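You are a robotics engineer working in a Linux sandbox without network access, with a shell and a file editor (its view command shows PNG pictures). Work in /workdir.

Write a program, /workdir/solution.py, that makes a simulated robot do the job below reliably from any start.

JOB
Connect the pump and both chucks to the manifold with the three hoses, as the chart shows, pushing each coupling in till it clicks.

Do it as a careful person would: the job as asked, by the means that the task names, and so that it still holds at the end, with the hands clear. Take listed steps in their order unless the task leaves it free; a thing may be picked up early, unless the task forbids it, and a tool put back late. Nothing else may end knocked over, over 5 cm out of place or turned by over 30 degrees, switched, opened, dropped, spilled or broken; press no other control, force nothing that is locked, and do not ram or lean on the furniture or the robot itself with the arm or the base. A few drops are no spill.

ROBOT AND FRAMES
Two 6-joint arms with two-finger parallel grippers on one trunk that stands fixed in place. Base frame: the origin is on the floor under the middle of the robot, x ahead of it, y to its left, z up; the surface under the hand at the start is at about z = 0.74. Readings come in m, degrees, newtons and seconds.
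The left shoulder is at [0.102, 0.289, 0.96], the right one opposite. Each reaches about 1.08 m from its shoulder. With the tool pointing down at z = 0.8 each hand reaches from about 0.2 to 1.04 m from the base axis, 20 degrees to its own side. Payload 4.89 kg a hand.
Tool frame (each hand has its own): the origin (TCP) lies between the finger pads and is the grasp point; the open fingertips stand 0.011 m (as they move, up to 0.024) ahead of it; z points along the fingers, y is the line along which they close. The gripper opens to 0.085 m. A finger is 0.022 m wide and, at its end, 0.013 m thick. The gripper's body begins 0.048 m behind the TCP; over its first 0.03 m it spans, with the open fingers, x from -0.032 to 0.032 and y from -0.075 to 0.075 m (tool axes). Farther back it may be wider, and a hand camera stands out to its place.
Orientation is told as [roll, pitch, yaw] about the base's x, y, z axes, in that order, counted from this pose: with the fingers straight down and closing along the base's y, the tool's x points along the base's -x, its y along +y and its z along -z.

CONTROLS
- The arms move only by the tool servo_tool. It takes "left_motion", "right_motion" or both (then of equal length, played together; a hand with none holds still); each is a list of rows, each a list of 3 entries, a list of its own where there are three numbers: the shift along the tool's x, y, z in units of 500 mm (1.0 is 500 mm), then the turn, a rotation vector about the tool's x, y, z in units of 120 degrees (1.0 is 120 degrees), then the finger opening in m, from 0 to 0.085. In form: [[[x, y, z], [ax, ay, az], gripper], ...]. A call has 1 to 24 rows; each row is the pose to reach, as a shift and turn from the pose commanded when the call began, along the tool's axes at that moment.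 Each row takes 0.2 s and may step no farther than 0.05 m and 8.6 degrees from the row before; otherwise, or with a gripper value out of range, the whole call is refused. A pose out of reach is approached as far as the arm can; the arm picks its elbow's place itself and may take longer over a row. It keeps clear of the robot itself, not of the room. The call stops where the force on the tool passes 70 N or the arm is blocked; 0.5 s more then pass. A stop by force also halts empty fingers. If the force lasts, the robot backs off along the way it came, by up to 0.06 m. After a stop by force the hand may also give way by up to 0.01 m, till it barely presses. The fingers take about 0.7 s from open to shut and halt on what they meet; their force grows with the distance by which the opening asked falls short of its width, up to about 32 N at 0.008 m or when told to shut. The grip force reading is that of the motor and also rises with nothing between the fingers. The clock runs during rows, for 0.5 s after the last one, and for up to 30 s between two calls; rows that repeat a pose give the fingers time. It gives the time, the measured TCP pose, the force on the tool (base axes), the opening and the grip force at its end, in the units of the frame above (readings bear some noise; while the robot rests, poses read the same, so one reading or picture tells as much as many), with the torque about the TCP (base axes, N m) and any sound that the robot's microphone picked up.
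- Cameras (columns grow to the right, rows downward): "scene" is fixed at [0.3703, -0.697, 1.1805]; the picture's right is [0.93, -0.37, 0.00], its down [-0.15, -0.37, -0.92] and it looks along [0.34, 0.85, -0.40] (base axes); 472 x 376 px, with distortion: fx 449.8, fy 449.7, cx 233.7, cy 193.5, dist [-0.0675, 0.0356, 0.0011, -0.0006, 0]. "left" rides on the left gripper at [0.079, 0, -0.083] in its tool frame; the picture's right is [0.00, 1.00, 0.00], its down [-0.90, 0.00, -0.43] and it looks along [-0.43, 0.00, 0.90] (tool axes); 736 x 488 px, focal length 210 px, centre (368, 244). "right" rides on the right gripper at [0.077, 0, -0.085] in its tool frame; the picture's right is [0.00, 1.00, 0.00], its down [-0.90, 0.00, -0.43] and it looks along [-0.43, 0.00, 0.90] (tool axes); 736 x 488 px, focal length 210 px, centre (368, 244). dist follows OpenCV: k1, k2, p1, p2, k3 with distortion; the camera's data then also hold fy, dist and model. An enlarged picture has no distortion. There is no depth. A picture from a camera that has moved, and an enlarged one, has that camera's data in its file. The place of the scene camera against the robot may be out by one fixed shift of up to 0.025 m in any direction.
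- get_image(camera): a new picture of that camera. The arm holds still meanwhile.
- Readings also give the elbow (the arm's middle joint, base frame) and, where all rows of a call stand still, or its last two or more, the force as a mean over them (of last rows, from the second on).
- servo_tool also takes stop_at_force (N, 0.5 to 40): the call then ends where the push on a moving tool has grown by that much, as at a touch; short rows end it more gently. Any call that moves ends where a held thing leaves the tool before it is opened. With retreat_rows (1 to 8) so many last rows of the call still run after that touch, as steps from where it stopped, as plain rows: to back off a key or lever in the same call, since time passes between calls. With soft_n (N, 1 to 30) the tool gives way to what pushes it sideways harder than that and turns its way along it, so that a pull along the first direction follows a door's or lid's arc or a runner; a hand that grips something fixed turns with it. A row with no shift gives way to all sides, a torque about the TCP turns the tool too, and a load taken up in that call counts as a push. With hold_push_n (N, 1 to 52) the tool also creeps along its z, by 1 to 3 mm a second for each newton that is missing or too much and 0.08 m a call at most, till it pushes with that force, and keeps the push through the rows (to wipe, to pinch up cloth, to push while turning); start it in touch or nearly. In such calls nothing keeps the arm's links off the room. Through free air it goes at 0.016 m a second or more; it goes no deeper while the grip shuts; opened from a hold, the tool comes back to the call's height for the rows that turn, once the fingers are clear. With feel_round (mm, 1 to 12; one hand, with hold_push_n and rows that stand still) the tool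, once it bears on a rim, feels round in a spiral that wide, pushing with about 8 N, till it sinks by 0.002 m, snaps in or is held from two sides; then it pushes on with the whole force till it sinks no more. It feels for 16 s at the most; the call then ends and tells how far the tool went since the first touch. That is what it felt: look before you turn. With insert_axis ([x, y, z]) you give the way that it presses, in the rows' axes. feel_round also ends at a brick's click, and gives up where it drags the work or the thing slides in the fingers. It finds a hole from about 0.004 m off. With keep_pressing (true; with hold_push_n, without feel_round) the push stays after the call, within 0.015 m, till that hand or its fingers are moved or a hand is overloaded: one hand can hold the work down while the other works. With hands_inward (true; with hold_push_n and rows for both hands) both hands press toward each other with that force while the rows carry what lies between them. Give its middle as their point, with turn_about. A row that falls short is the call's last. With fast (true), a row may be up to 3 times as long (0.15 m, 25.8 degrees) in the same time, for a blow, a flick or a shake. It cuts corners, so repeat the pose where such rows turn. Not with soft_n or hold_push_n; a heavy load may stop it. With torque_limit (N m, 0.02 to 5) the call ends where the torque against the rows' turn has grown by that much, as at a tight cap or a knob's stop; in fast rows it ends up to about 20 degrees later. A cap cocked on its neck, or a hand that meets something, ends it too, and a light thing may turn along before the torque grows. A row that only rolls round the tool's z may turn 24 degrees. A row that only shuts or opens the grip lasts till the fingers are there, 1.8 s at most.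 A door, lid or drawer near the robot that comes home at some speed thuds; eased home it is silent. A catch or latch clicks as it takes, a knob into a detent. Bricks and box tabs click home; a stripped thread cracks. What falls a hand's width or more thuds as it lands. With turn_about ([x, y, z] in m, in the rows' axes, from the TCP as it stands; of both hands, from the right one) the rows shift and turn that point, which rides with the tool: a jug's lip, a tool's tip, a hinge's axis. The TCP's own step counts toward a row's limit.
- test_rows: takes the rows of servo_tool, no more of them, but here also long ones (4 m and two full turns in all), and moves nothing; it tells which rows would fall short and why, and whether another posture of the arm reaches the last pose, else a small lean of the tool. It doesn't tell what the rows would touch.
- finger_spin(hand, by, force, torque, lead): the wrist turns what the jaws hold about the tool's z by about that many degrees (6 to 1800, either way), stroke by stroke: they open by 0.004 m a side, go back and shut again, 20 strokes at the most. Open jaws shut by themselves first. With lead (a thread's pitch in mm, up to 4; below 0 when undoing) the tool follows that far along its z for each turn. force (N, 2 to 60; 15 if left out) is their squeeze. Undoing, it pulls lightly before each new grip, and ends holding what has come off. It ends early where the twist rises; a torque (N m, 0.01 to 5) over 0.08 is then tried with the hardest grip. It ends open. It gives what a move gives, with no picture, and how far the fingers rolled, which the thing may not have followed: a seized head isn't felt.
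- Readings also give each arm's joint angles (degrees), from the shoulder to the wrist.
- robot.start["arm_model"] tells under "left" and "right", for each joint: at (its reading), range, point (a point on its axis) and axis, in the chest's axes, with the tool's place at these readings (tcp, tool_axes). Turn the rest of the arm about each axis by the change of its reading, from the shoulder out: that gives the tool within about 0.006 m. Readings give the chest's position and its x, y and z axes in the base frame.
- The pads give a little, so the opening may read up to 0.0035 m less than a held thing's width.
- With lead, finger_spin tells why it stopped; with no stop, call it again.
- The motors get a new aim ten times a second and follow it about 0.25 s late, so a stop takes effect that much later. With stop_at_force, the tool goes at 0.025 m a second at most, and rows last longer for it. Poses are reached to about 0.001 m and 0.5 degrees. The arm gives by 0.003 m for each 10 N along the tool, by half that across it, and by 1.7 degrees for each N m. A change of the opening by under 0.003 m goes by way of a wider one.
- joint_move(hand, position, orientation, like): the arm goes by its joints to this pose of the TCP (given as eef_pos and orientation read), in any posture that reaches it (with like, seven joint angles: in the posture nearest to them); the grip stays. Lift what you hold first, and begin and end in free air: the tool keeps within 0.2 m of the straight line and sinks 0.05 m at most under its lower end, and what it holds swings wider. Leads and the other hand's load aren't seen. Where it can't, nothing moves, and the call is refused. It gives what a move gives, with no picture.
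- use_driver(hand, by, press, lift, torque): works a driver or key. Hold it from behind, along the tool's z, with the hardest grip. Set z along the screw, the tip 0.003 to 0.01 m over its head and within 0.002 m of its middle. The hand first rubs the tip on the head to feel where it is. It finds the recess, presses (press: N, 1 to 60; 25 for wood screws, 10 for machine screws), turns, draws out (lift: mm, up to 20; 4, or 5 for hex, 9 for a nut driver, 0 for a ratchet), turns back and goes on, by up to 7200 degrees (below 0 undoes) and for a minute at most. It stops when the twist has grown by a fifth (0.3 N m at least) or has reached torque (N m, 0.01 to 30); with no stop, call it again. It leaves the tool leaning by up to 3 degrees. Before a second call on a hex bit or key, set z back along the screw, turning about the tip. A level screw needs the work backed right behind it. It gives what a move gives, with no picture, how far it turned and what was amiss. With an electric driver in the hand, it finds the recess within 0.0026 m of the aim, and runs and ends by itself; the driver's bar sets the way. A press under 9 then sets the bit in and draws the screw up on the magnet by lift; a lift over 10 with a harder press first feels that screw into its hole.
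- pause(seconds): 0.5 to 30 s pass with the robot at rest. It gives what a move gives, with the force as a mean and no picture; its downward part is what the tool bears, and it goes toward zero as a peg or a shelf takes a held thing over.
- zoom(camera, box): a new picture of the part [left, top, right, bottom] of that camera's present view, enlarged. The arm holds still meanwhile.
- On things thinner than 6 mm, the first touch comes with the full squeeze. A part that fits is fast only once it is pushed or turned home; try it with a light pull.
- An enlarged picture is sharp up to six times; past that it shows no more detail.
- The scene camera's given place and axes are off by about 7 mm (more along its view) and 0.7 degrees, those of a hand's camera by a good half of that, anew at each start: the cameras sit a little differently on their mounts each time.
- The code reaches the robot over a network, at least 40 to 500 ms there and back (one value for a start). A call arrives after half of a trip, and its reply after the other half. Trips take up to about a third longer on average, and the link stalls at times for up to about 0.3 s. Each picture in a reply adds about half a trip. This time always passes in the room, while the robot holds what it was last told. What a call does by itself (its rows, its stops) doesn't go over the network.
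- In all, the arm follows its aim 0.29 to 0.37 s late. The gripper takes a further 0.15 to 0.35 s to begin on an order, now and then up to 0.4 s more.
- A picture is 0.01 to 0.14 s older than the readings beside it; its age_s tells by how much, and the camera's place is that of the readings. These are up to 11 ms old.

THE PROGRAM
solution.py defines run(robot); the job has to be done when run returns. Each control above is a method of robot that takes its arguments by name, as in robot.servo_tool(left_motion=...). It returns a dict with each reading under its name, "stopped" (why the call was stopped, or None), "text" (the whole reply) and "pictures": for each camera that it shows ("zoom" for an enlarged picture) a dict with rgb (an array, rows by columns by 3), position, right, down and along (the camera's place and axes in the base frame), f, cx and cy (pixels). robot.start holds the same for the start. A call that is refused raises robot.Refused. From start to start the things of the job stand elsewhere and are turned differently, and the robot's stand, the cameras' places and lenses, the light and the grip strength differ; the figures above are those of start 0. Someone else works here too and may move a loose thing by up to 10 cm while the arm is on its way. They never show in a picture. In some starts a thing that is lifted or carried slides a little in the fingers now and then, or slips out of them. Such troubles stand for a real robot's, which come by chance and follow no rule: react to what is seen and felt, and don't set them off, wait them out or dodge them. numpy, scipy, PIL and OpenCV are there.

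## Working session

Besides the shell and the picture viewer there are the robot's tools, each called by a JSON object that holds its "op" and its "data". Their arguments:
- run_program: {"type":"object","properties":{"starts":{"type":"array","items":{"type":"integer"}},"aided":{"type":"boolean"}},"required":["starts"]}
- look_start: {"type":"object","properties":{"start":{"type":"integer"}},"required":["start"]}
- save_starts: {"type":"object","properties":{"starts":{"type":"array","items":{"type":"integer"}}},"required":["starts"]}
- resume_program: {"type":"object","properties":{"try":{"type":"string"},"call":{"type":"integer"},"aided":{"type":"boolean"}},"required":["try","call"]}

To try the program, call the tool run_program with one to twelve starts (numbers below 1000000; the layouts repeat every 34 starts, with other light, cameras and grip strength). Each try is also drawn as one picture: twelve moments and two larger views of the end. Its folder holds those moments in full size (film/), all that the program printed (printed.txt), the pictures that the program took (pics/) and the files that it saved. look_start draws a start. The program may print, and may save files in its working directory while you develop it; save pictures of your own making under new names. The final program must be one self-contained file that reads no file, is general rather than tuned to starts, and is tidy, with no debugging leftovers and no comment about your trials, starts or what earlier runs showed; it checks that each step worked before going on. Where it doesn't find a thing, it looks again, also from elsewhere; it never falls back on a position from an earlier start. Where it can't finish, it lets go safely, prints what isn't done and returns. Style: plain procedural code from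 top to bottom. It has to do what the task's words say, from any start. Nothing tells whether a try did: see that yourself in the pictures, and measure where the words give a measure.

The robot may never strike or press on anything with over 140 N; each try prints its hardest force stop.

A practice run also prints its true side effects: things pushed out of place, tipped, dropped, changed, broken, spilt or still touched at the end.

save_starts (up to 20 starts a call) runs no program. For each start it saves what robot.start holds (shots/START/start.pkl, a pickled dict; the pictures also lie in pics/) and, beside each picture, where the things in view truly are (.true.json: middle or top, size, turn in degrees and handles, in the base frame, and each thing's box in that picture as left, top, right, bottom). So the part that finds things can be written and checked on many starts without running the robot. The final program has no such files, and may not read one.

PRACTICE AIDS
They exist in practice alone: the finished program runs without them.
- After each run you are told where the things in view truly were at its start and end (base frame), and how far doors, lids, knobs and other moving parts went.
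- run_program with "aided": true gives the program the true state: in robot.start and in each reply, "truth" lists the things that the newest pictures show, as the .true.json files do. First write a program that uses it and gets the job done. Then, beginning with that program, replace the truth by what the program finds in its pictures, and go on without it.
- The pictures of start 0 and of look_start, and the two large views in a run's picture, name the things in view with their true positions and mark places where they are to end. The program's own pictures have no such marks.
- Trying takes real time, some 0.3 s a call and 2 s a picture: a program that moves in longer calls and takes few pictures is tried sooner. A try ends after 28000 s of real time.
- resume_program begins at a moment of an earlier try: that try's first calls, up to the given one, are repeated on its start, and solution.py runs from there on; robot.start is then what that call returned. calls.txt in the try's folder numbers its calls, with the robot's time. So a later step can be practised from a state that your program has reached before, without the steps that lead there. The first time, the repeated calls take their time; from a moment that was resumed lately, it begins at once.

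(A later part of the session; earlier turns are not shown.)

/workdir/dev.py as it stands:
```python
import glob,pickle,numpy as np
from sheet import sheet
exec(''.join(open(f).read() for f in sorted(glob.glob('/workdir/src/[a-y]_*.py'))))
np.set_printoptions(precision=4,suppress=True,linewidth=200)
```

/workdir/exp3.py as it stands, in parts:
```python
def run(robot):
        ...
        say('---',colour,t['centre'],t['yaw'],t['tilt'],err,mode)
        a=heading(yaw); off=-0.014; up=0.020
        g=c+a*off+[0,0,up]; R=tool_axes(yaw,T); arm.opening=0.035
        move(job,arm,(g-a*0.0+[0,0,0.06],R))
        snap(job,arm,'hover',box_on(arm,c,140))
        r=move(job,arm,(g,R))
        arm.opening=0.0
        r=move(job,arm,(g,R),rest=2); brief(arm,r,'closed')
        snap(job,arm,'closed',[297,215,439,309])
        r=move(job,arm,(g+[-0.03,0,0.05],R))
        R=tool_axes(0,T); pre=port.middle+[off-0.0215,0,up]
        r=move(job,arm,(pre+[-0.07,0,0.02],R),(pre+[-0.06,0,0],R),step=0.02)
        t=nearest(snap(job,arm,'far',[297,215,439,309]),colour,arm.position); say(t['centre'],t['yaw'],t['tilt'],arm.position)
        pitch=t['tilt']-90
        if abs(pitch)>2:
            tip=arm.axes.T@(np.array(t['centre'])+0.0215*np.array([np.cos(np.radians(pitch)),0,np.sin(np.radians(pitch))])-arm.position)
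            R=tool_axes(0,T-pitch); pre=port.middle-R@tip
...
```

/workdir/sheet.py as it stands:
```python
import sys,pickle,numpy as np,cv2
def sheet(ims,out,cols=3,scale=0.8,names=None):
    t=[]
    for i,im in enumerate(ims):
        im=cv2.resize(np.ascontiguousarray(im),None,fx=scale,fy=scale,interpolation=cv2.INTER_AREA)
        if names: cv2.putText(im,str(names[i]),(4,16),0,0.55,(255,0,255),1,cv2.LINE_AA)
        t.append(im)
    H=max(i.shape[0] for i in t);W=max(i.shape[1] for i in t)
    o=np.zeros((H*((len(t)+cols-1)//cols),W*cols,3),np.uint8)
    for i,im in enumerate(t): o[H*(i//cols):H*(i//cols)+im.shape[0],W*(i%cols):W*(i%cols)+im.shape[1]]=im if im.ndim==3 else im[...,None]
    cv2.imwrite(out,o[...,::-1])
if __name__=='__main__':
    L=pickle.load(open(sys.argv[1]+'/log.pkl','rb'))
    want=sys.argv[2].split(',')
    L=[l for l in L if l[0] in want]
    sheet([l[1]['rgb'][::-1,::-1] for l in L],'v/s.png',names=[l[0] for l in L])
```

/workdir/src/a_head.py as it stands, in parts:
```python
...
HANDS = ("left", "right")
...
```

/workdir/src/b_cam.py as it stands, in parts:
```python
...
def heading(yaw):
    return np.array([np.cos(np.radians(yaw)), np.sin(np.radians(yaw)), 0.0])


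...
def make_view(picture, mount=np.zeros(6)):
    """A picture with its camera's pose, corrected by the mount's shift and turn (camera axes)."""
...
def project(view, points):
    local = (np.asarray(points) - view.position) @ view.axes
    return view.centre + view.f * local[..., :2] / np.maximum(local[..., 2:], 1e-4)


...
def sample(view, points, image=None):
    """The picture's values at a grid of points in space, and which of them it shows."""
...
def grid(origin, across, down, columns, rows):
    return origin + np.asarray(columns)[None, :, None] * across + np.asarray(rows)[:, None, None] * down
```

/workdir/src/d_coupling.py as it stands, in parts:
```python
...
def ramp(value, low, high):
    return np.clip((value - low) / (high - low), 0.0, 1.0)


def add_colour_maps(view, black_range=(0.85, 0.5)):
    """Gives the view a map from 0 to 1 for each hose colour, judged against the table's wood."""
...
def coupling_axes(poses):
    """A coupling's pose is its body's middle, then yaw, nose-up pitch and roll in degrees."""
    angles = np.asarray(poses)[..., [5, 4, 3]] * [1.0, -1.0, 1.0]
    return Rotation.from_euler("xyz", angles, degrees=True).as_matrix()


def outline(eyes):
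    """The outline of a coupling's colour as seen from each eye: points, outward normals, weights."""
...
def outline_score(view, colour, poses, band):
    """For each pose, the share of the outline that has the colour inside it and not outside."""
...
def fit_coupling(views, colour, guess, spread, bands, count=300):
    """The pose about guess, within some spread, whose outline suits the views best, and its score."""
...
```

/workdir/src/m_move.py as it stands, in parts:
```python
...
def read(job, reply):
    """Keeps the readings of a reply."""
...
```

```bash
cd /workdir && python3 t6.py; cat runs/008_start0/out.txt | head -120; ls runs/008_start0 runs/008_start0/film
```

```text
0 bla0.91/2 bla0.74/1 bla0.46!FALSE[0.83 0.23] bla0.33!FALSE[0.85 0.02] blu0.99/-1 blu0.97/-1 blu1.04/0 red1.26/0 red1.19/-0 2.0s
1 bla1.02/1 bla0.86/3 bla0.67!FALSE[0.66 0.17] blu0.97/-0 blu0.94/-0 blu0.94/-0 bla0.50!FALSE[ 0.86 -0.1 ] bla0.39!FALSE[0.84 0.05] blu1.09/1 red1.03/2 red0.98/-0 3.4s
3 bla0.88/-1 bla0.75/1 bla0.37!FALSE[0.86 0.01] bla0.37!FALSE[0.83 0.23] blu1.10/-0 blu0.94/-0 red1.08/-0 red1.11/0 red1.08/-0 red1.08/1 3.2s
4 bla0.97/1 bla0.83!FALSE[0.95 0.29] bla0.76/-1 bla0.69!FALSE[0.94 0.02] bla0.31!FALSE[0.91 0.24] blu0.95/-2 blu0.91/-1 red1.08/-1 bla0.66!FALSE[ 0.95 -0.1 ] blu1.01/1 red1.06/-0 red1.06/-1 red1.05/1 3.6s
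6 bla0.70/-1 bla0.70/6 bla0.42!FALSE[0.89 0.13] bla0.37!FALSE[0.9  0.38] blu1.01/0 blu0.78/-0 red0.94/-0 bla0.36!FALSE[ 0.9  -0.01] bla0.31!FALSE[ 0.9  -0.14] blu1.12/0 red1.09/0 red1.02/-2 2.8s
7 bla0.95/3 bla0.80/4 blu1.07/-1 blu0.96/-2 bla0.72!FALSE[ 0.95 -0.09] blu0.98/1 red1.08/-0 red0.98/1 2.3s
8 bla0.98/2 bla0.98/2 bla0.89/-1 blu1.01/0 blu0.81/-1 bla0.41!FALSE[ 0.89 -0.13] blu1.07/0 red1.04/-0 red1.04/-0 red1.03/1 3.2s
9 bla0.91/-0 bla0.81/6 bla0.41!FALSE[0.91 0.17] blu0.76/-2 blu0.76/-2 bla0.87!FALSE[ 0.94 -0.2 ] bla0.80!FALSE[ 0.94 -0.17] bla0.51!FALSE[ 0.91 -0.02] blu0.99/-0 blu0.85/1 red1.04/1 red0.96/1 3.0s
10 bla1.15/1 bla0.85/2 bla0.64!FALSE[0.69 0.12] bla0.44!FALSE[0.88 0.14] blu0.91/-1 bla0.39!FALSE[ 0.9  -0.21] bla0.36!FALSE[ 0.88 -0.05] bla0.32!FALSE[ 0.9  -0.24] blu1.03/0 blu0.98/-0 red1.04/0 red0.94/-0 3.1s
12 bla1.02/1 bla0.82/2 bla0.62!FALSE[0.87 0.27] bla0.48!FALSE[0.84 0.1 ] blu0.76/-1 bla0.47!FALSE[ 0.87 -0.27] bla0.39!FALSE[ 0.84 -0.09] blu1.08/0 blu1.07/0 red1.02/-1 red0.92/-1 3.0s
14 bla1.05/1 bla0.79/3 bla0.66!FALSE[0.87 0.26] bla0.44!FALSE[0.84 0.1 ] blu0.44/11 bla0.77/2 bla0.44!FALSE[ 0.87 -0.28] bla0.32!FALSE[ 0.84 -0.09] blu1.18/0 blu1.15/1 red1.19/-0 red1.18/-1 3.1s
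17 bla1.00/-2 bla0.78/6 bla0.49!FALSE[0.87 0.27] bla0.48!FALSE[0.84 0.1 ] blu0.88/0 bla0.33!FALSE[ 0.84 -0.09] bla0.32!FALSE[0.87 0.14] blu1.14/-0 blu1.11/-2 red1.17/0 red0.36/-89 2.6s
True
--- black [0.786, 0.312, 0.748] -96.0 90 [0, 0, 0] 0
closed 67.7 [0.7717, 0.3143, 0.7699] [0.0, -20.3, -5.9] [-0.2 -0.   0.9] 0.0169   
[0.768, 0.304, 0.748] -99.0 90 [0.7411 0.3142 0.819 ]
pre 72.9 [0.7805, 0.2041, 0.7921] [0.0, -20.0, -0.1] [ 0.4 -0.3  1. ] 0.0002   
[0.768, 0.304, 0.748] -99.0 90 [0.8208 0.2047 0.7718]
push 74.8 [0.7884, 0.2042, 0.7922] [0.0, -20.0, -0.1] [-0.  -0.2 -0.2] 0.0002   
push 76.3 [0.7917, 0.2041, 0.792] [0.0, -20.0, -0.1] [-0.2 -0.4 -0.3] 0.0002   
push 77.8 [0.794, 0.2044, 0.7922] [0.0, -20.0, -0.1] [ 0.2 -0.2 -0.2] 0.0002   
push 79.3 [0.7972, 0.2045, 0.792] [0.0, -20.0, -0.1] [-0.2  0.1 -0.2] 0.0002   
push 80.8 [0.8003, 0.2042, 0.7922] [0.0, -20.0, -0.1] [0.1 0.1 0.4] 0.0002   
push 82.2 [0.8027, 0.2046, 0.7921] [0.0, -20.0, 0.0] [-1.3  0.9  0.7] 0.0002   
push 83.7 [0.8029, 0.2047, 0.7922] [0.0, -19.5, -0.1] [-10.3  -0.3   1.7] 0.0002   
push 85.2 [0.8031, 0.2047, 0.7924] [0.0, -19.1, 0.0] [-20.3   3.1   3.1] 0.0002   
push 86.7 [0.8032, 0.2047, 0.7925] [0.0, -18.7, -0.1] [-27.8   1.7   3.8] 0.0002   
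push 88.2 [0.8035, 0.2047, 0.7926] [0.0, -18.2, -0.1] [-38.1   3.4   6.3] 0.0002   
[0.768, 0.304, 0.748] -99.0 90
pull 90.1 [0.8, 0.2048, 0.7928] [0.0, -20.0, -0.1] [-0.6 -0.1  0.2] 0.0002   
relax 91.6 [0.8028, 0.205, 0.7926] [0.0, -19.9, 0.0] [-0.9  0.7 -0.2] 0.0002   
[0.768, 0.304, 0.748] -99.0 90
--- black [0.803, 0.481, 0.748] -96.0 90 [0, 0.001, 0] 0
closed 103.8 [0.7891, 0.483, 0.7689] [-0.1, -20.2, -5.9] [ 0.1 -0.2  0.1] 0.0166   
[0.739, 0.349, 0.772] -90.0 90 [0.7251 0.3488 0.7917]
pre 110.3 [0.7799, 0.3498, 0.7918] [0.2, -20.1, -0.3] [-0.4  0.6  0.4] 0.0166   
[0.794, 0.35, 0.771] -90.0 90 [0.8207 0.3491 0.772 ]
push 112.2 [0.7879, 0.3493, 0.7922] [0.0, -20.2, -0.1] [-1.  -1.6  1.3] 0.0166   
push 113.7 [0.7901, 0.3493, 0.7925] [-0.1, -20.0, -0.1] [-3.3 -2.9  1.2] 0.0166   
push 115.2 [0.7926, 0.3491, 0.7924] [0.0, -20.0, 0.0] [-3.5 -1.9  0.5] 0.0166   
push 116.7 [0.7942, 0.3492, 0.7927] [-0.1, -19.8, -0.1] [-9.  -2.8  1.5] 0.0166   
push 118.2 [0.7973, 0.349, 0.7927] [-0.1, -19.7, -0.1] [-9.3 -2.3  1.2] 0.0166   
push 119.8 [0.7993, 0.3492, 0.7927] [-0.1, -19.7, 0.0] [-12.6  -2.6   1.8] 0.0166  ['heard: snap'] ['heard']
push 121.2 [0.7994, 0.3491, 0.7928] [-0.1, -19.4, 0.0] [-23.3  -2.4   3.1] 0.0166   
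push 122.7 [0.7996, 0.349, 0.7929] [0.1, -19.0, 0.1] [-31.9   0.    4.1] 0.0166   
[0.813, 0.349, 0.772] -90.0 89
pull 124.6 [0.7978, 0.3491, 0.7922] [0.0, -20.4, 0.0] [ 7.7 -1.4 -3.4] 0.0166   
relax 126.1 [0.7978, 0.349, 0.7925] [0.0, -19.9, 0.0] [-3.2 -1.  -1.1] 0.0166   
[0.811, 0.349, 0.772] -90.0 90
--- blue [0.725, 0.196, 0.748] -115.0 90 [0, 0, -0.001] 0
closed 137.1 [0.7123, 0.2018, 0.7685] [0.1, -19.9, -25.2] [0.1 0.1 0.2] 0.0173   
[0.739, 0.15, 0.772] -90.0 90 [0.7248 0.1499 0.7921]
pre 142.8 [0.78, 0.1491, 0.7915] [0.1, -19.9, -0.3] [-1.1 -0.7 -0.4] 0.0167   
[0.795, 0.149, 0.771] -90.0 90 [0.8208 0.1498 0.7717]
push 144.7 [0.7881, 0.1492, 0.7918] [0.1, -20.0, -0.3] [-0.9 -0.3  1.3] 0.0167   
push 146.2 [0.7905, 0.1493, 0.7919] [0.1, -20.0, -0.3] [-2.9 -0.9  2.9] 0.0167   
push 147.7 [0.7922, 0.1494, 0.7922] [0.1, -19.8, -0.3] [-5.1 -1.   2.1] 0.0167   
push 149.2 [0.7935, 0.149, 0.7923] [0.2, -19.7, -0.3] [-9.3  0.2  4.5] 0.0167   
push 150.7 [0.7974, 0.149, 0.7921] [0.1, -19.7, -0.3] [-9.1 -0.3  4.4] 0.0167  ['heard: snap'] ['heard']
push 152.2 [0.7983, 0.1492, 0.792] [0.1, -19.7, -0.1] [-13.9   0.9   5.6] 0.0167   
push 153.7 [0.7984, 0.1491, 0.7921] [0.1, -19.5, -0.1] [-24.    2.7   6.9] 0.0167   
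push 155.2 [0.7986, 0.1491, 0.7921] [0.2, -19.1, -0.1] [-30.6   2.7   7.6] 0.0167   
[0.813, 0.149, 0.772] -90.0 89
pull 157.1 [0.7964, 0.1491, 0.7918] [0.0, -20.3, -0.1] [ 8.2 -0.4 -1.6] 0.0167   
relax 158.6 [0.7966, 0.1491, 0.792] [0.1, -19.9, -0.1] [-2.   1.1 -0.6] 0.0167   
[0.811, 0.149, 0.772] -90.0 90
--- red [0.696, -0.225, 0.748] -62.0 90 [0, 0.002, 0.002] 1
closed 174.3 [0.6811, -0.231, 0.7679] [-0.1, -20.0, 27.9] [ 0.1 -0.   0.1] 0.0167   
[0.74, -0.185, 0.771] -90.0 90 [ 0.7241 -0.185   0.7906]
pre 180.0 [0.7786, -0.1834, 0.7916] [-0.1, -19.8, 0.2] [ 0.2 -0.8  1.1] 0.017   
[0.795, -0.184, 0.772] -90.0 90 [ 0.8211 -0.1859  0.7714]
feel 187.9 [0.7972, -0.186, 0.7931] [0.3, -16.2, -0.1] [-7.5 -0.1  0.4] 0.017 stopped in row 4 (right hand): it sank and bears again, or is held from two sides; the commanded pose is now the measured one ['the right tool went since the first touch: [0.0137, -0.0028, 0.0014]', 'heard: snap', 'stopped in row 4 (right hand): it sank and bears again, or is held from two sides; the commanded pose is now the measured one'] ['the right tool went since the first touch', 'heard']
[0.812, -0.186, 0.773] -90.0 87
pull 189.8 [0.7959, -0.1861, 0.7912] [0.2, -19.7, 0.0] [ 6.7  0.8 -4.2] 0.017   
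relax 191.3 [0.7961, -0.186, 0.7915] [0.1, -19.1, 0.0] [-5.8 -0.6 -2.6] 0.017   
[0.812, -0.186, 0.772] -90.0 90
--- blue [0.668, -0.017, 0.748] -122.0 90 [0, 0, 0] 1
closed 202.4 [0.6568, -0.0095, 0.7685] [-0.1, -19.8, -32.0] [-0.1 -0.2 -0.1] 0.0172   
[0.739, -0.04, 0.771] -90.0 90 [ 0.7259 -0.0405  0.7914]
pre 208.3 [0.7809, -0.0408, 0.7915] [0.0, -19.9, 0.2] [-0.3  0.   0.6] 0.0172   
[0.795, -0.041, 0.772] -90.0 90 [ 0.8209 -0.0405  0.7716]
feel 214.3 [0.8001, -0.0406, 0.7933] [-0.9, -17.2, 0.2] [-6.7 -0.4  1.8] 0.0172 stopped in row 4 (right hand): it sank and bears again, or is held from two sides; the commanded pose is now the measured one ['the right tool went since the first touch: [0.0072, 0.0004, 0.0014]', 'heard: snap', 'stopped in row 4 (right hand): it sank and bears again, or is held from two sides; the commanded pose is now the measured one'] ['the right tool went since the first touch', 'heard']
[0.812, -0.041, 0.773] -90.0 87
pull 216.2 [0.7991, -0.041, 0.7918] [-0.2, -19.8, -0.2] [ 6.1 -0.6 -2.7] 0.0172   
relax 217.7 [0.7993, -0.0409, 0.7921] [-0.4, -19.3, -0.1] [-5.2 -2.  -0.4] 0.0172   
[0.812, -0.041, 0.772] -90.0 90
runs/008_start0:
calls.txt
film
film.png
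log.pkl
out.txt
pics
printed.txt
solution.py

runs/008_start0/film:
00_0s.png
01_19s.png
02_31s.png
03_56s.png
04_73s.png
05_85s.png
06_104s.png
07_117s.png
08_139s.png
09_168s.png
10_188s.png
11_221s.png
```

View /workdir/start0/pics/000_scene.png

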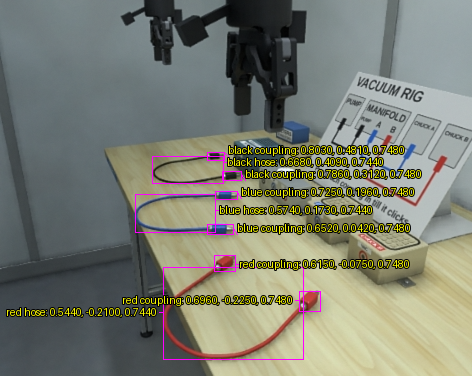

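```bash
cd /workdir && cat > t7.py <<'E'
from dev import *
ims=[];names=[]
for n in (1,8,9,10,14,6):
    L={k:c for k,c,s in pickle.load(open(f'runs/005_start{n}/log.pkl','rb'))}
    for h in HANDS:
        v=make_view(L['top_'+h])
        pts=grid(np.array([1.02,0.62,0.745]),-heading(90),-heading(0),np.arange(0,1.24,0.0015),np.arange(0,0.58,0.0015))
        rgb,shown=sample(v,pts)
        if h=='left': im=rgb*shown[...,None]
        else:
            m=(pts[...,1]<0.0)&shown
            im[m]=rgb[m]
    ims.append(im.astype(np.uint8));names.append(n)
sheet(ims,'v/s.png',cols=2,scale=1.0,names=names)
E
python3 t7.py; python3 - <<'E'
import pickle
from sheet import sheet
L=pickle.load(open('/workdir/runs/008_start0/log.pkl','rb'))
print([l[0] for l in L])
L=[l for l in L if l[0] in ('closed','far','pre')][3:]
sheet([l[1]['rgb'][::-1,::-1] for l in L],'/workdir/v/s2.png',names=[l[0] for l in L],scale=0.6)
E
```

```text
['top', 'side', 'rear', 'hover', 'closed', 'far', 'pre', 'in', 'up', 'hover', 'closed', 'far', 'pre', 'in', 'up', 'hover', 'closed', 'far', 'pre', 'in', 'up', 'hover', 'closed', 'far', 'pre', 'in', 'up', 'hover', 'closed', 'far', 'pre', 'in', 'up']
```

View /workdir/v/s.png

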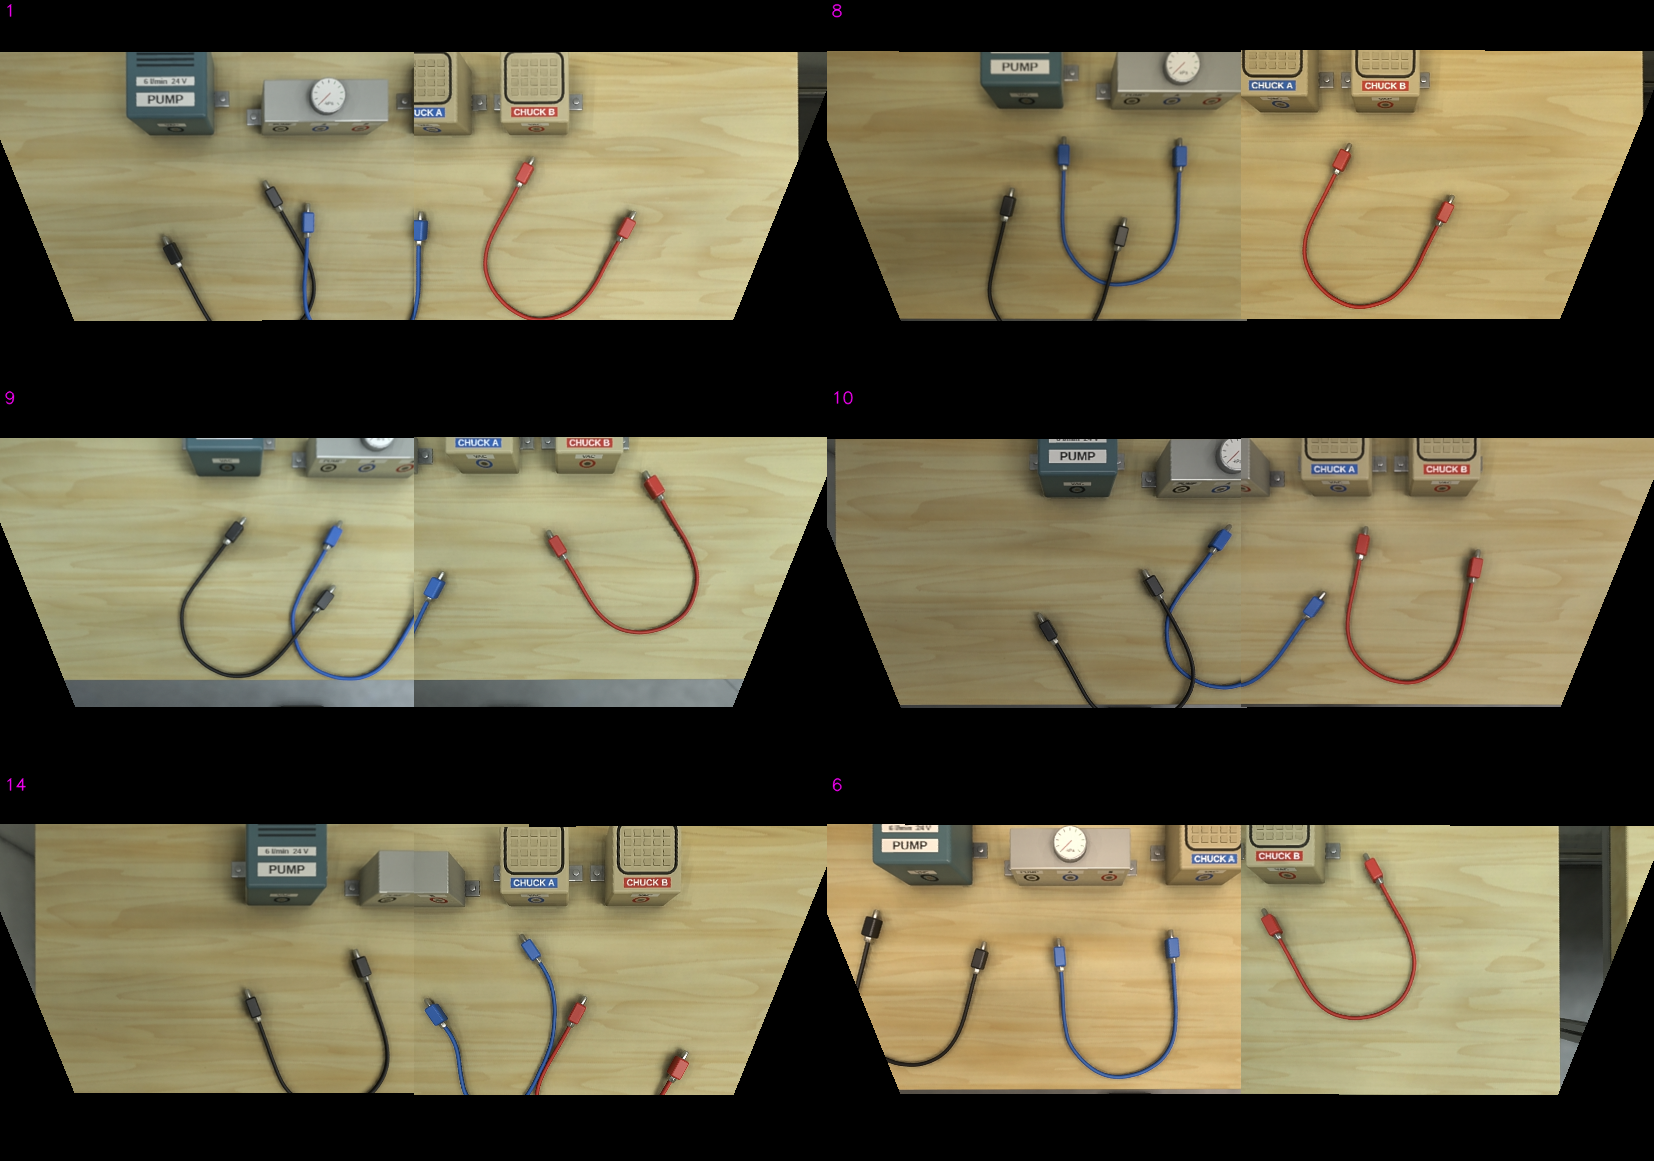

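View /workdir/v/s2.png

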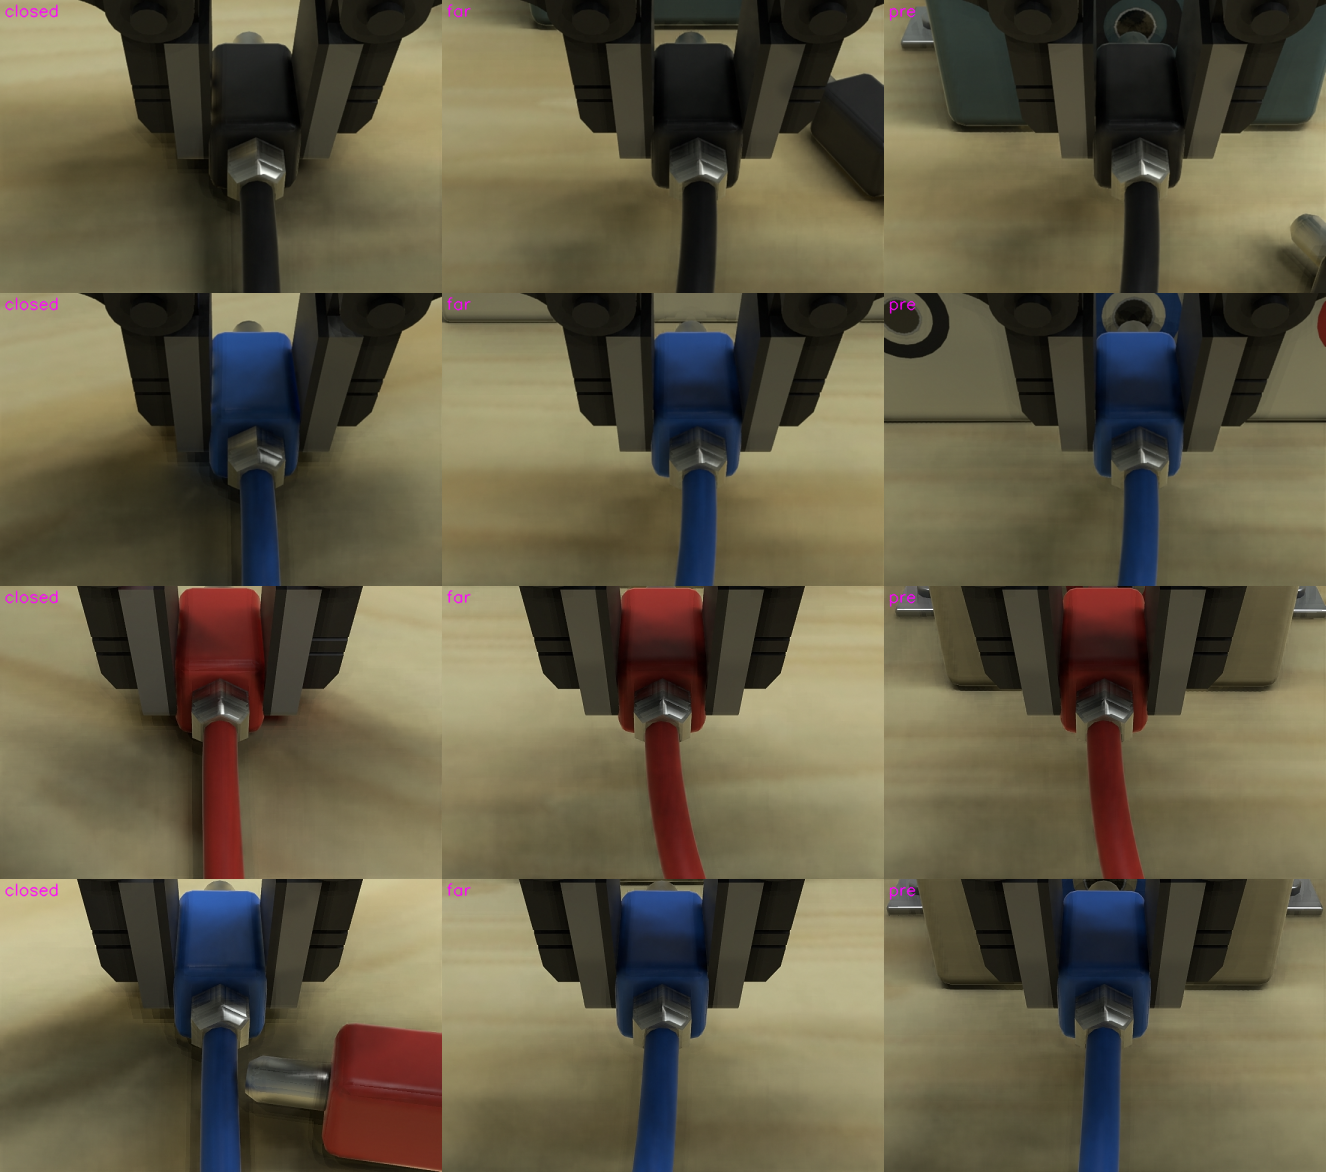

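```bash
cd /workdir && cat > t8.py <<'E'
from dev import *
import time
def truepose(t):
    p=t['tilt']-90; y=t['yaw']+90
    a=coupling_axes(np.array([0,0,0,y,p,0.]))[:,0]
    return np.r_[np.array(t['centre'])-0.0065*a,y,p,0]
def draw(v,pose,im,col):
    axes=coupling_axes(pose)
    P,N,W=outline(((v.position-pose[:3])@axes)[None])
    for p in project(v,pose[:3]+P[0][W[0]>0]@axes.T): cv2.circle(im,(int(p[0]),int(p[1])),3,col,-1)
ims=[]
for run in ('007','008'):
  L=pickle.load(open(f'runs/{run}_start0/log.pkl','rb'))
  for n,pic,s in L:
    if n not in ('far','pre','held') or not s.get('truth'): continue
    t=min((t for t in s['truth'] if 'coupling' in t['name']),key=lambda t:np.linalg.norm(np.array(t['centre'])-s['pos']))
    if np.linalg.norm(np.array(t['centre'])-s['pos'])>0.04: continue
    c=t['name'].split()[0]; T=truepose(t)
    v=add_colour_maps(make_view(pic,s['mount']),(0.66,0.30))
    g=np.r_[s['pos']+[0.0075,0,-0.020],0,0,0]
    t0=time.time()
    pose,sc=fit_coupling([v],c,g,(0.005,0.0005,0.005,0,12,0),(0.003,0.002,0.0015,0.001,0.001,0.0006,0.0006,0.0004,0.0004))
    tip=lambda p:p[:3]+0.028*coupling_axes(p)[:,0]
    print(run,n,c,'%.2f'%sc,'pitch %.1f/%.1f'%(pose[4],T[4]),'d',((pose-T)[:3]*1000).round(1),'tip',((tip(pose)-tip(T))*1000).round(1),'vs nominal',((pose-g)[:3]*1000).round(1),'%.1fs'%(time.time()-t0))
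    im=np.ascontiguousarray((0.6*v.rgb+100*v.maps[c][...,None]).astype(np.uint8)); draw(v,pose,im,(0,255,0)); ims.append(im[::-1,::-1])
sheet(ims,'v/s.png',cols=4,scale=0.5)
E
python3 t8.py; python3 -c "
import pickle
print([(l[0],list(l[2])) for l in pickle.load(open('/workdir/runs/007_start0/log.pkl','rb'))])"
```

```text
007 pre blue 0.76 pitch 21.2/17.0 d [ 4.8  0.6 -4.1] tip [ 4.1  0.6 -2.1] vs nominal [  7.3   0.7 -11.5] 0.4s
007 pre black 0.39 pitch -21.6/0.0 d [ 0.1 -0.   3.4] tip [-1.9 -0.  -6.9] vs nominal [-0.3  0.7  3.1] 0.4s
008 far black 0.46 pitch -0.1/0.0 d [ 4.   0.4 -4.5] tip [ 4.   0.4 -4.5] vs nominal [ 3.9  0.6 -4.2] 0.4s
008 pre black 0.28 pitch -24.7/0.0 d [-3.9  0.3  5.8] tip [-6.5  0.3 -5.9] vs nominal [-3.8  0.5  5. ] 0.3s
008 far blue 0.81 pitch 2.3/0.0 d [ 4.8  0.2 -3.7] tip [ 4.8  0.2 -2.6] vs nominal [ 5.   0.3 -3.8] 0.4s
008 pre blue 0.71 pitch 2.6/0.0 d [ 5.4  0.6 -4.8] tip [ 5.4  0.6 -3.5] vs nominal [ 6.4  0.5 -5.3] 0.4s
008 far red 0.87 pitch 2.6/0.0 d [ 5.3  0.2 -3.4] tip [ 5.3  0.2 -2.2] vs nominal [ 7.2  0.2 -3. ] 0.4s
008 pre red 0.82 pitch 2.2/0.0 d [ 4.7  0.9 -3. ] tip [ 4.7  0.9 -1.9] vs nominal [ 7.1  0.3 -2.6] 0.4s
008 far blue 0.80 pitch 3.0/0.0 d [ 5.7 -0.1 -3.6] tip [ 5.7 -0.1 -2.1] vs nominal [ 4.8  0.4 -4. ] 0.4s
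008 pre blue 0.70 pitch 3.6/0.0 d [ 5.   0.7 -4. ] tip [ 4.9  0.7 -2.3] vs nominal [ 5.1  0.5 -3.5] 0.4s
[('hover', ['mount', 'pos', 'axes', 'truth']), ('closed', ['mount', 'pos', 'axes', 'truth']), ('pre', ['mount', 'pos', 'axes', 'truth']), ('in', ['mount', 'pos', 'axes', 'truth']), ('up', ['mount', 'pos', 'axes', 'truth']), ('hover', ['mount', 'pos', 'axes', 'truth']), ('closed', ['mount', 'pos', 'axes', 'truth']), ('pre', ['mount', 'pos', 'axes', 'truth']), ('in', ['mount', 'pos', 'axes', 'truth']), ('up', ['mount', 'pos', 'axes', 'truth'])]
```

View /workdir/v/s.png

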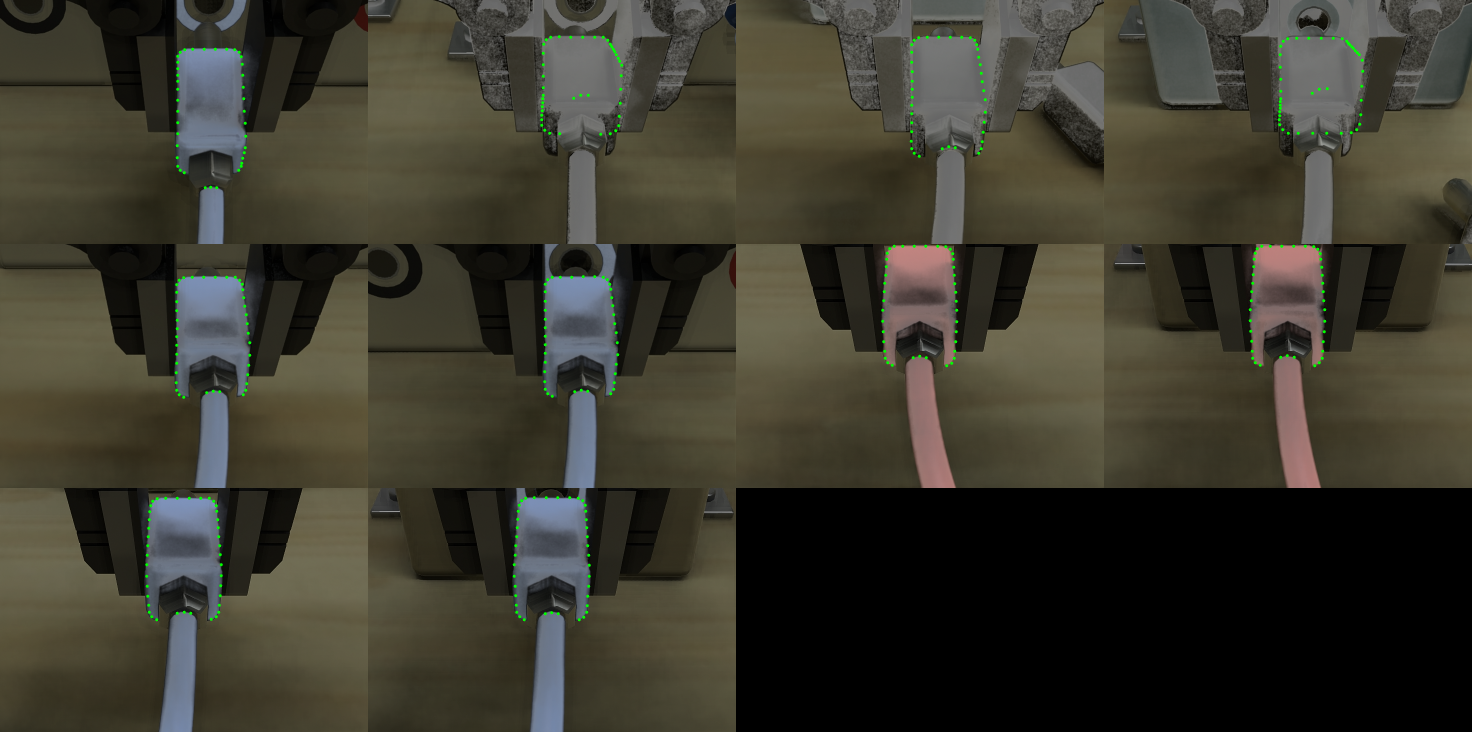

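```bash
cd /workdir && cat > t9.py <<'E'
import dev
from dev import *
from scipy.optimize import minimize
L=pickle.load(open('runs/008_start0/log.pkl','rb'))
V=[add_colour_maps(make_view(p,s['mount'])) for n,p,s in L[:3]]
print([t for t in L[0][2]['truth'] if 'coupling' in t['name']])
g=np.r_[np.array([0.696,-0.225,0.7485])-0.0065*heading(28),28,0,0]
def f(x):
    dev.BODY_HALF=x[6:9]/1000; dev.BODY_ROUNDING=x[9]/1000; dev.HOSE_START=x[10]/1000
    p=g+x[:6]*[.001,.001,.001,2,2,2]
    return -np.mean([outline_score(v,'red',p[None],0.0003)[0] for v in V])
x=np.r_[np.zeros(6),15,8.5,8.5,2.5,23]
p,s=fit_coupling(V,'red',g,(.002,.002,.002,3,3,3),(.002,.001,.001,.0005,.0005,.0003,.0003)); print(p,s)
x[:6]=(p-g)/[.001,.001,.001,2,2,2]
for k in range(3):
    r=minimize(f,x,method='Nelder-Mead',options=dict(maxfev=2500,initial_simplex=np.vstack([x,x+0.4*np.eye(11)]))); x=r.x; print(x.round(2),r.fun)
f(x); pose=g+x[:6]*[.001,.001,.001,2,2,2]
ims=[]
for v in V:
    im=v.rgb.copy(); axes=coupling_axes(pose)
    P,N,W=outline(((v.position-pose[:3])@axes)[None])
    for p in project(v,pose[:3]+P[0][W[0]>0]@axes.T): cv2.circle(im,(int(round(p[0])),int(round(p[1]))),1,(0,255,0),-1)
    ims.append(im[::-1,::-1][60:440,170:570])
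sheet(ims,'v/s.png',cols=3,scale=1.3)
E
python3 t9.py
```

```text
[{'name': 'black coupling', 'centre': [0.803, 0.481, 0.748], 'size': [0.017, 0.017, 0.043], 'yaw': -96.0, 'tilt': 90, 'foot_top_z': [0.74, 0.757]}, {'name': 'black coupling', 'centre': [0.786, 0.312, 0.748], 'size': [0.017, 0.017, 0.043], 'yaw': -96.0, 'tilt': 90, 'foot_top_z': [0.74, 0.757]}, {'name': 'blue coupling', 'centre': [0.725, 0.196, 0.748], 'size': [0.017, 0.017, 0.043], 'yaw': -115.0, 'tilt': 90, 'foot_top_z': [0.74, 0.757]}, {'name': 'blue coupling', 'centre': [0.652, 0.042, 0.748], 'size': [0.017, 0.017, 0.043], 'yaw': -115.0, 'tilt': 90, 'foot_top_z': [0.74, 0.757]}, {'name': 'red coupling', 'centre': [0.615, -0.075, 0.748], 'size': [0.017, 0.017, 0.043], 'yaw': -62.0, 'tilt': 90, 'foot_top_z': [0.74, 0.757]}, {'name': 'red coupling', 'centre': [0.696, -0.225, 0.748], 'size': [0.017, 0.017, 0.043], 'yaw': -62.0, 'tilt': 90, 'foot_top_z': [0.74, 0.757]}]
[ 0.6904 -0.2276  0.7478 28.6653  0.392   2.3056] 0.587992144287528
[ 0.24  0.4  -0.46  0.5   0.34  0.59 14.85  8.3   8.33  2.76 22.97] -0.7528888792103906
[ 0.24  0.4  -0.46  0.5   0.34  0.59 14.85  8.3   8.33  2.76 22.97] -0.7528889810385557
[ 0.24  0.4  -0.46  0.5   0.34  0.59 14.85  8.3   8.33  2.76 22.97] -0.7528974262310698
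```

View /workdir/v/s.png

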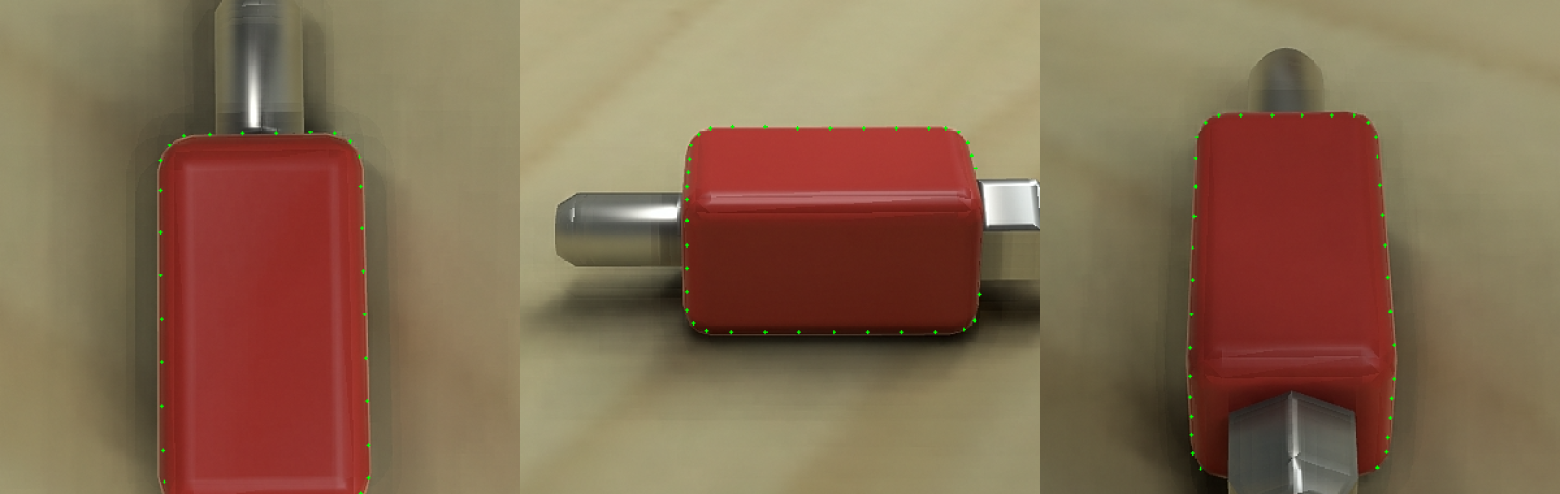

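```bash
cd /workdir && sed -i 's/^BODY_HALF, BODY_ROUNDING = .*/BODY_HALF, BODY_ROUNDING = np.array([0.0148, 0.0083, 0.0083]), 0.0028/' src/a_head.py && python3 - <<'E'
s=open('t8.py').read()
s=s.replace("(0.66,0.30))","(0.66,0.30))\n    rgb=cv2.GaussianBlur(v.rgb.astype(np.float32),(0,0),1.0)+10; sh=rgb[...,:2].max(-1); v.maps['black']=ramp(sh/np.percentile(sh,85),0.55,0.30)")
s=s.replace("(0.005,0.0005,0.005,0,12,0)","(0.001,0.0005,0.004,0,10,0)").replace("[297,215,439,309]","")
open('t8.py','w').write(s)
E
python3 t8.py
```

```text
007 pre blue 0.70 pitch 17.1/17.0 d [-0.3  0.9 -0. ] tip [-0.3  0.9 -0. ] vs nominal [ 2.2  1.  -7.4] 0.4s
007 pre black 0.52 pitch -0.5/0.0 d [ 1.2 -0.  -0.9] tip [ 1.2 -0.  -1.2] vs nominal [ 0.8  0.7 -1.2] 0.4s
008 far black 0.47 pitch -0.7/0.0 d [-0.   0.3 -1.8] tip [-0.   0.3 -2.1] vs nominal [-0.1  0.5 -1.5] 0.4s
008 pre black 0.37 pitch -0.5/0.0 d [ 0.2  0.6 -1. ] tip [ 0.2  0.6 -1.3] vs nominal [ 0.3  0.8 -1.8] 0.4s
008 far blue 0.83 pitch 1.5/0.0 d [ 1.5  0.4 -1.2] tip [ 1.5  0.4 -0.5] vs nominal [ 1.7  0.5 -1.3] 0.4s
008 pre blue 0.68 pitch 1.0/0.0 d [ 0.8  0.7 -1.2] tip [ 0.8  0.7 -0.7] vs nominal [ 1.8  0.6 -1.7] 0.4s
008 far red 0.80 pitch 0.2/0.0 d [-0.9  0.2  0.6] tip [-0.9  0.2  0.7] vs nominal [1.  0.2 1. ] 0.4s
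008 pre red 0.79 pitch 1.2/0.0 d [-0.1  0.9  0.2] tip [-0.1  0.9  0.7] vs nominal [2.3 0.3 0.6] 0.4s
008 far blue 0.79 pitch 2.2/0.0 d [ 1.5 -0.1 -0.7] tip [ 1.5 -0.1  0.3] vs nominal [ 0.6  0.4 -1.1] 0.4s
008 pre blue 0.70 pitch 1.6/0.0 d [ 0.7  0.7 -1. ] tip [ 0.7  0.7 -0.2] vs nominal [ 0.8  0.5 -0.5] 0.3s
```

View /workdir/v/s.png

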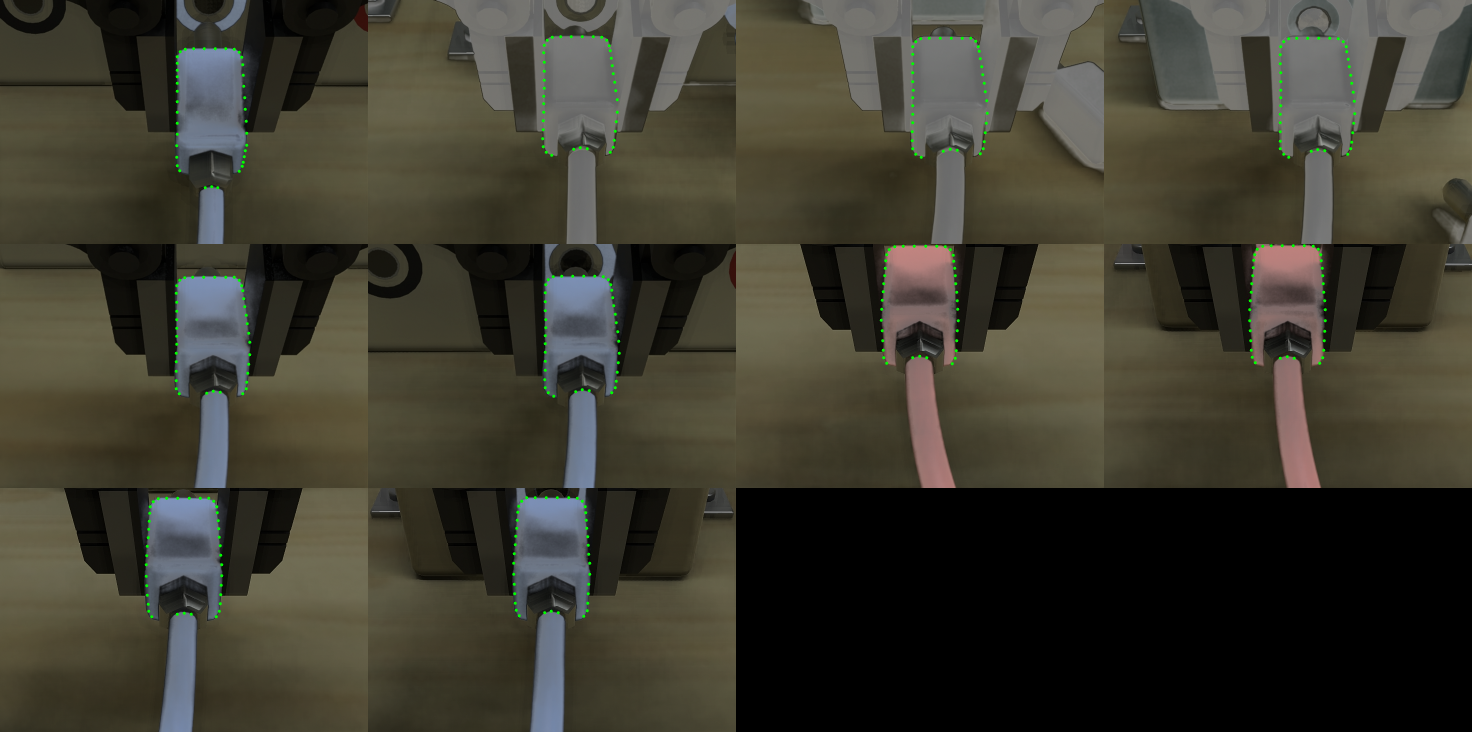

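```bash
cd /workdir && python3 - <<'E'
import pickle,json,numpy as np
s=pickle.load(open('shots/0/start.pkl','rb'))
for h in ('left','right'):
    m=s['arm_model'][h]
    print(h,m if h=='left' else '')
T={}
for n in range(20):
    d={}
    for c in ['scene','left','right']:
        for t in json.load(open(f'shots/{n}/pics/000_{c}.true.json'))['things']:
            d[(t['name'],tuple(t.get('centre',t.get('top',[]))))]=t
    if n==0:
        for k,t in d.items():
            if 'coupling' not in k[0]: print({a:b for a,b in t.items() if a!='box'})
E
cat runs/003_start0/printed.txt | head -30 | cut -c1-400
```

```text
left {'at': [-17.73, 13.62, 0.0, 90.32, 103.94, 89.99, -17.73], 'range': [[-170.0, 170.0], [-95.0, 112.0], [0.0, 0.0], [2.0, 164.0], [-66.0, 273.0], [-170.0, 170.0], [-175.0, 175.0]], 'point': [[0.06, 0.42, 0.0], [0.102, 0.2886, 0.0], [0.102, 0.2886, 0.0], [0.1575, 0.4438, 0.413], [0.5199, 0.5597, 0.3186], [0.5585, 0.4387, 0.3186], [0.6538, 0.4691, 0.2186]], 'axis': [[0.0, 0.0, -1.0], [-0.3045, 0.9525, 0.0], [0.0, 0.0, 0.0], [-0.3045, 0.9525, 0.0], [0.3045, -0.9525, 0.0], [0.9525, 0.3045, 0.0001], [-0.0001, 0.0001, 1.0]], 'slides': [False, False, False, False, False, False, False], 'tcp': [0.6538, 0.4691, 0.0766], 'tool_axes': [[-1.0, 0.0, -0.0001], [0.0, 1.0, -0.0001], [0.0001, -0.0001, -1.0]]}
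right 
{'name': 'black hose', 'centre': [0.668, 0.409, 0.744], 'corners': [[0.616, 0.354, 0.743], [0.759, 0.315, 0.748], [0.775, 0.484, 0.748], [0.634, 0.477, 0.743]], 'top_z': 0.748}
{'name': 'blue hose', 'centre': [0.574, 0.173, 0.744], 'corners': [[0.507, 0.139, 0.743], [0.628, 0.054, 0.748], [0.7, 0.208, 0.748], [0.552, 0.243, 0.743]], 'top_z': 0.748}
{'name': 'red hose', 'centre': [0.544, -0.21, 0.744], 'corners': [[0.532, -0.284, 0.743], [0.672, -0.238, 0.748], [0.591, -0.088, 0.748], [0.478, -0.173, 0.742]], 'top_z': 0.748}
[{'name': 'black hose', 'centre': [0.668, 0.409, 0.744], 'corners': [[0.616, 0.354, 0.743], [0.759, 0.315, 0.748], [0.775, 0.484, 0.748], [0.634, 0.477, 0.743]], 'top_z': 0.748}, {'name': 'black coupling', 'centre': [0.803, 0.481, 0.748], 'size': [0.017, 0.017, 0.043], 'yaw': -96.0, 'tilt': 90, 'foot_top_z': [0.74, 0.757]}, {'name': 'black coupling', 'centre': [0.786, 0.312, 0.748], 'size': [0.017
clock: 3.5
left_eef_pos: [0.8001, 0.2008, 0.9004]
left_orientation: [0.0, 0.0, 0.0]
left_contact_force: [-0.3, -0.8, 0.1]
left_moment: [-0.03, -0.02, -0.01]
left_gripper_width: 0.0855
left_gripper_force: 0.1
left_joint angles: [6.5, 42.9, 0.0, 66.2, 109.2, 90.0, 6.5]
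left_elbow: [0.3496, 0.3805, 1.2691]
right_eef_pos: [0.6029, -0.2144, 1.0435]
right_orientation: [0.0, 0.0, 0.0]
right_contact_force: [0.4, 0.6, 0.1]
right_moment: [0.0, -0.01, -0.01]
right_gripper_width: 0.0851
right_gripper_force: 0.1
right_joint angles: [7.4, 11.3, 0.0, 92.1, 103.4, 90.0, 7.4]
right_elbow: [0.1413, -0.3996, 1.377]
left joints allow a turn about the tool's z of: [180.0, -160.0]
chest position: [-0.0001, -0.0001, 0.9599]
chest axes: [[1.0, 0.0, 0.0], [0.0, 1.0, 0.0], [0.0, 0.0, 1.0]] dict_keys([])
taken dict_keys(['stopped', 'text', 'taken', 'truth', 'pictures'])
4.07 times; it has an f, cx and cy of its own {'position': array([0.7205, 0.2008, 0.9838]), 'right': array([7.0e-04, 1.0e+00, 1.6e-03]), 'down': array([ 0.9025, -0.0013,  0.4305]), 'along': array([ 0.4305,  0.0011, -0.9025]), 'f': 855.9, 'cx': 359.9, 'cy': 260.3, 'age_s': 0.041, 'rgb': (488, 736, 3)}
clock: 6.8
left_eef_pos: [0.8395, 0.1995, 0.8399]
left_orientation: [-0.3, -25.0, 0.1]
left_contact_force: [0.4, -0.2, 0.0]
left_moment: [-0.02, 0.0, -0.01]
left_gripper_width: 0.0855
left_gripper_force: 0.0
```

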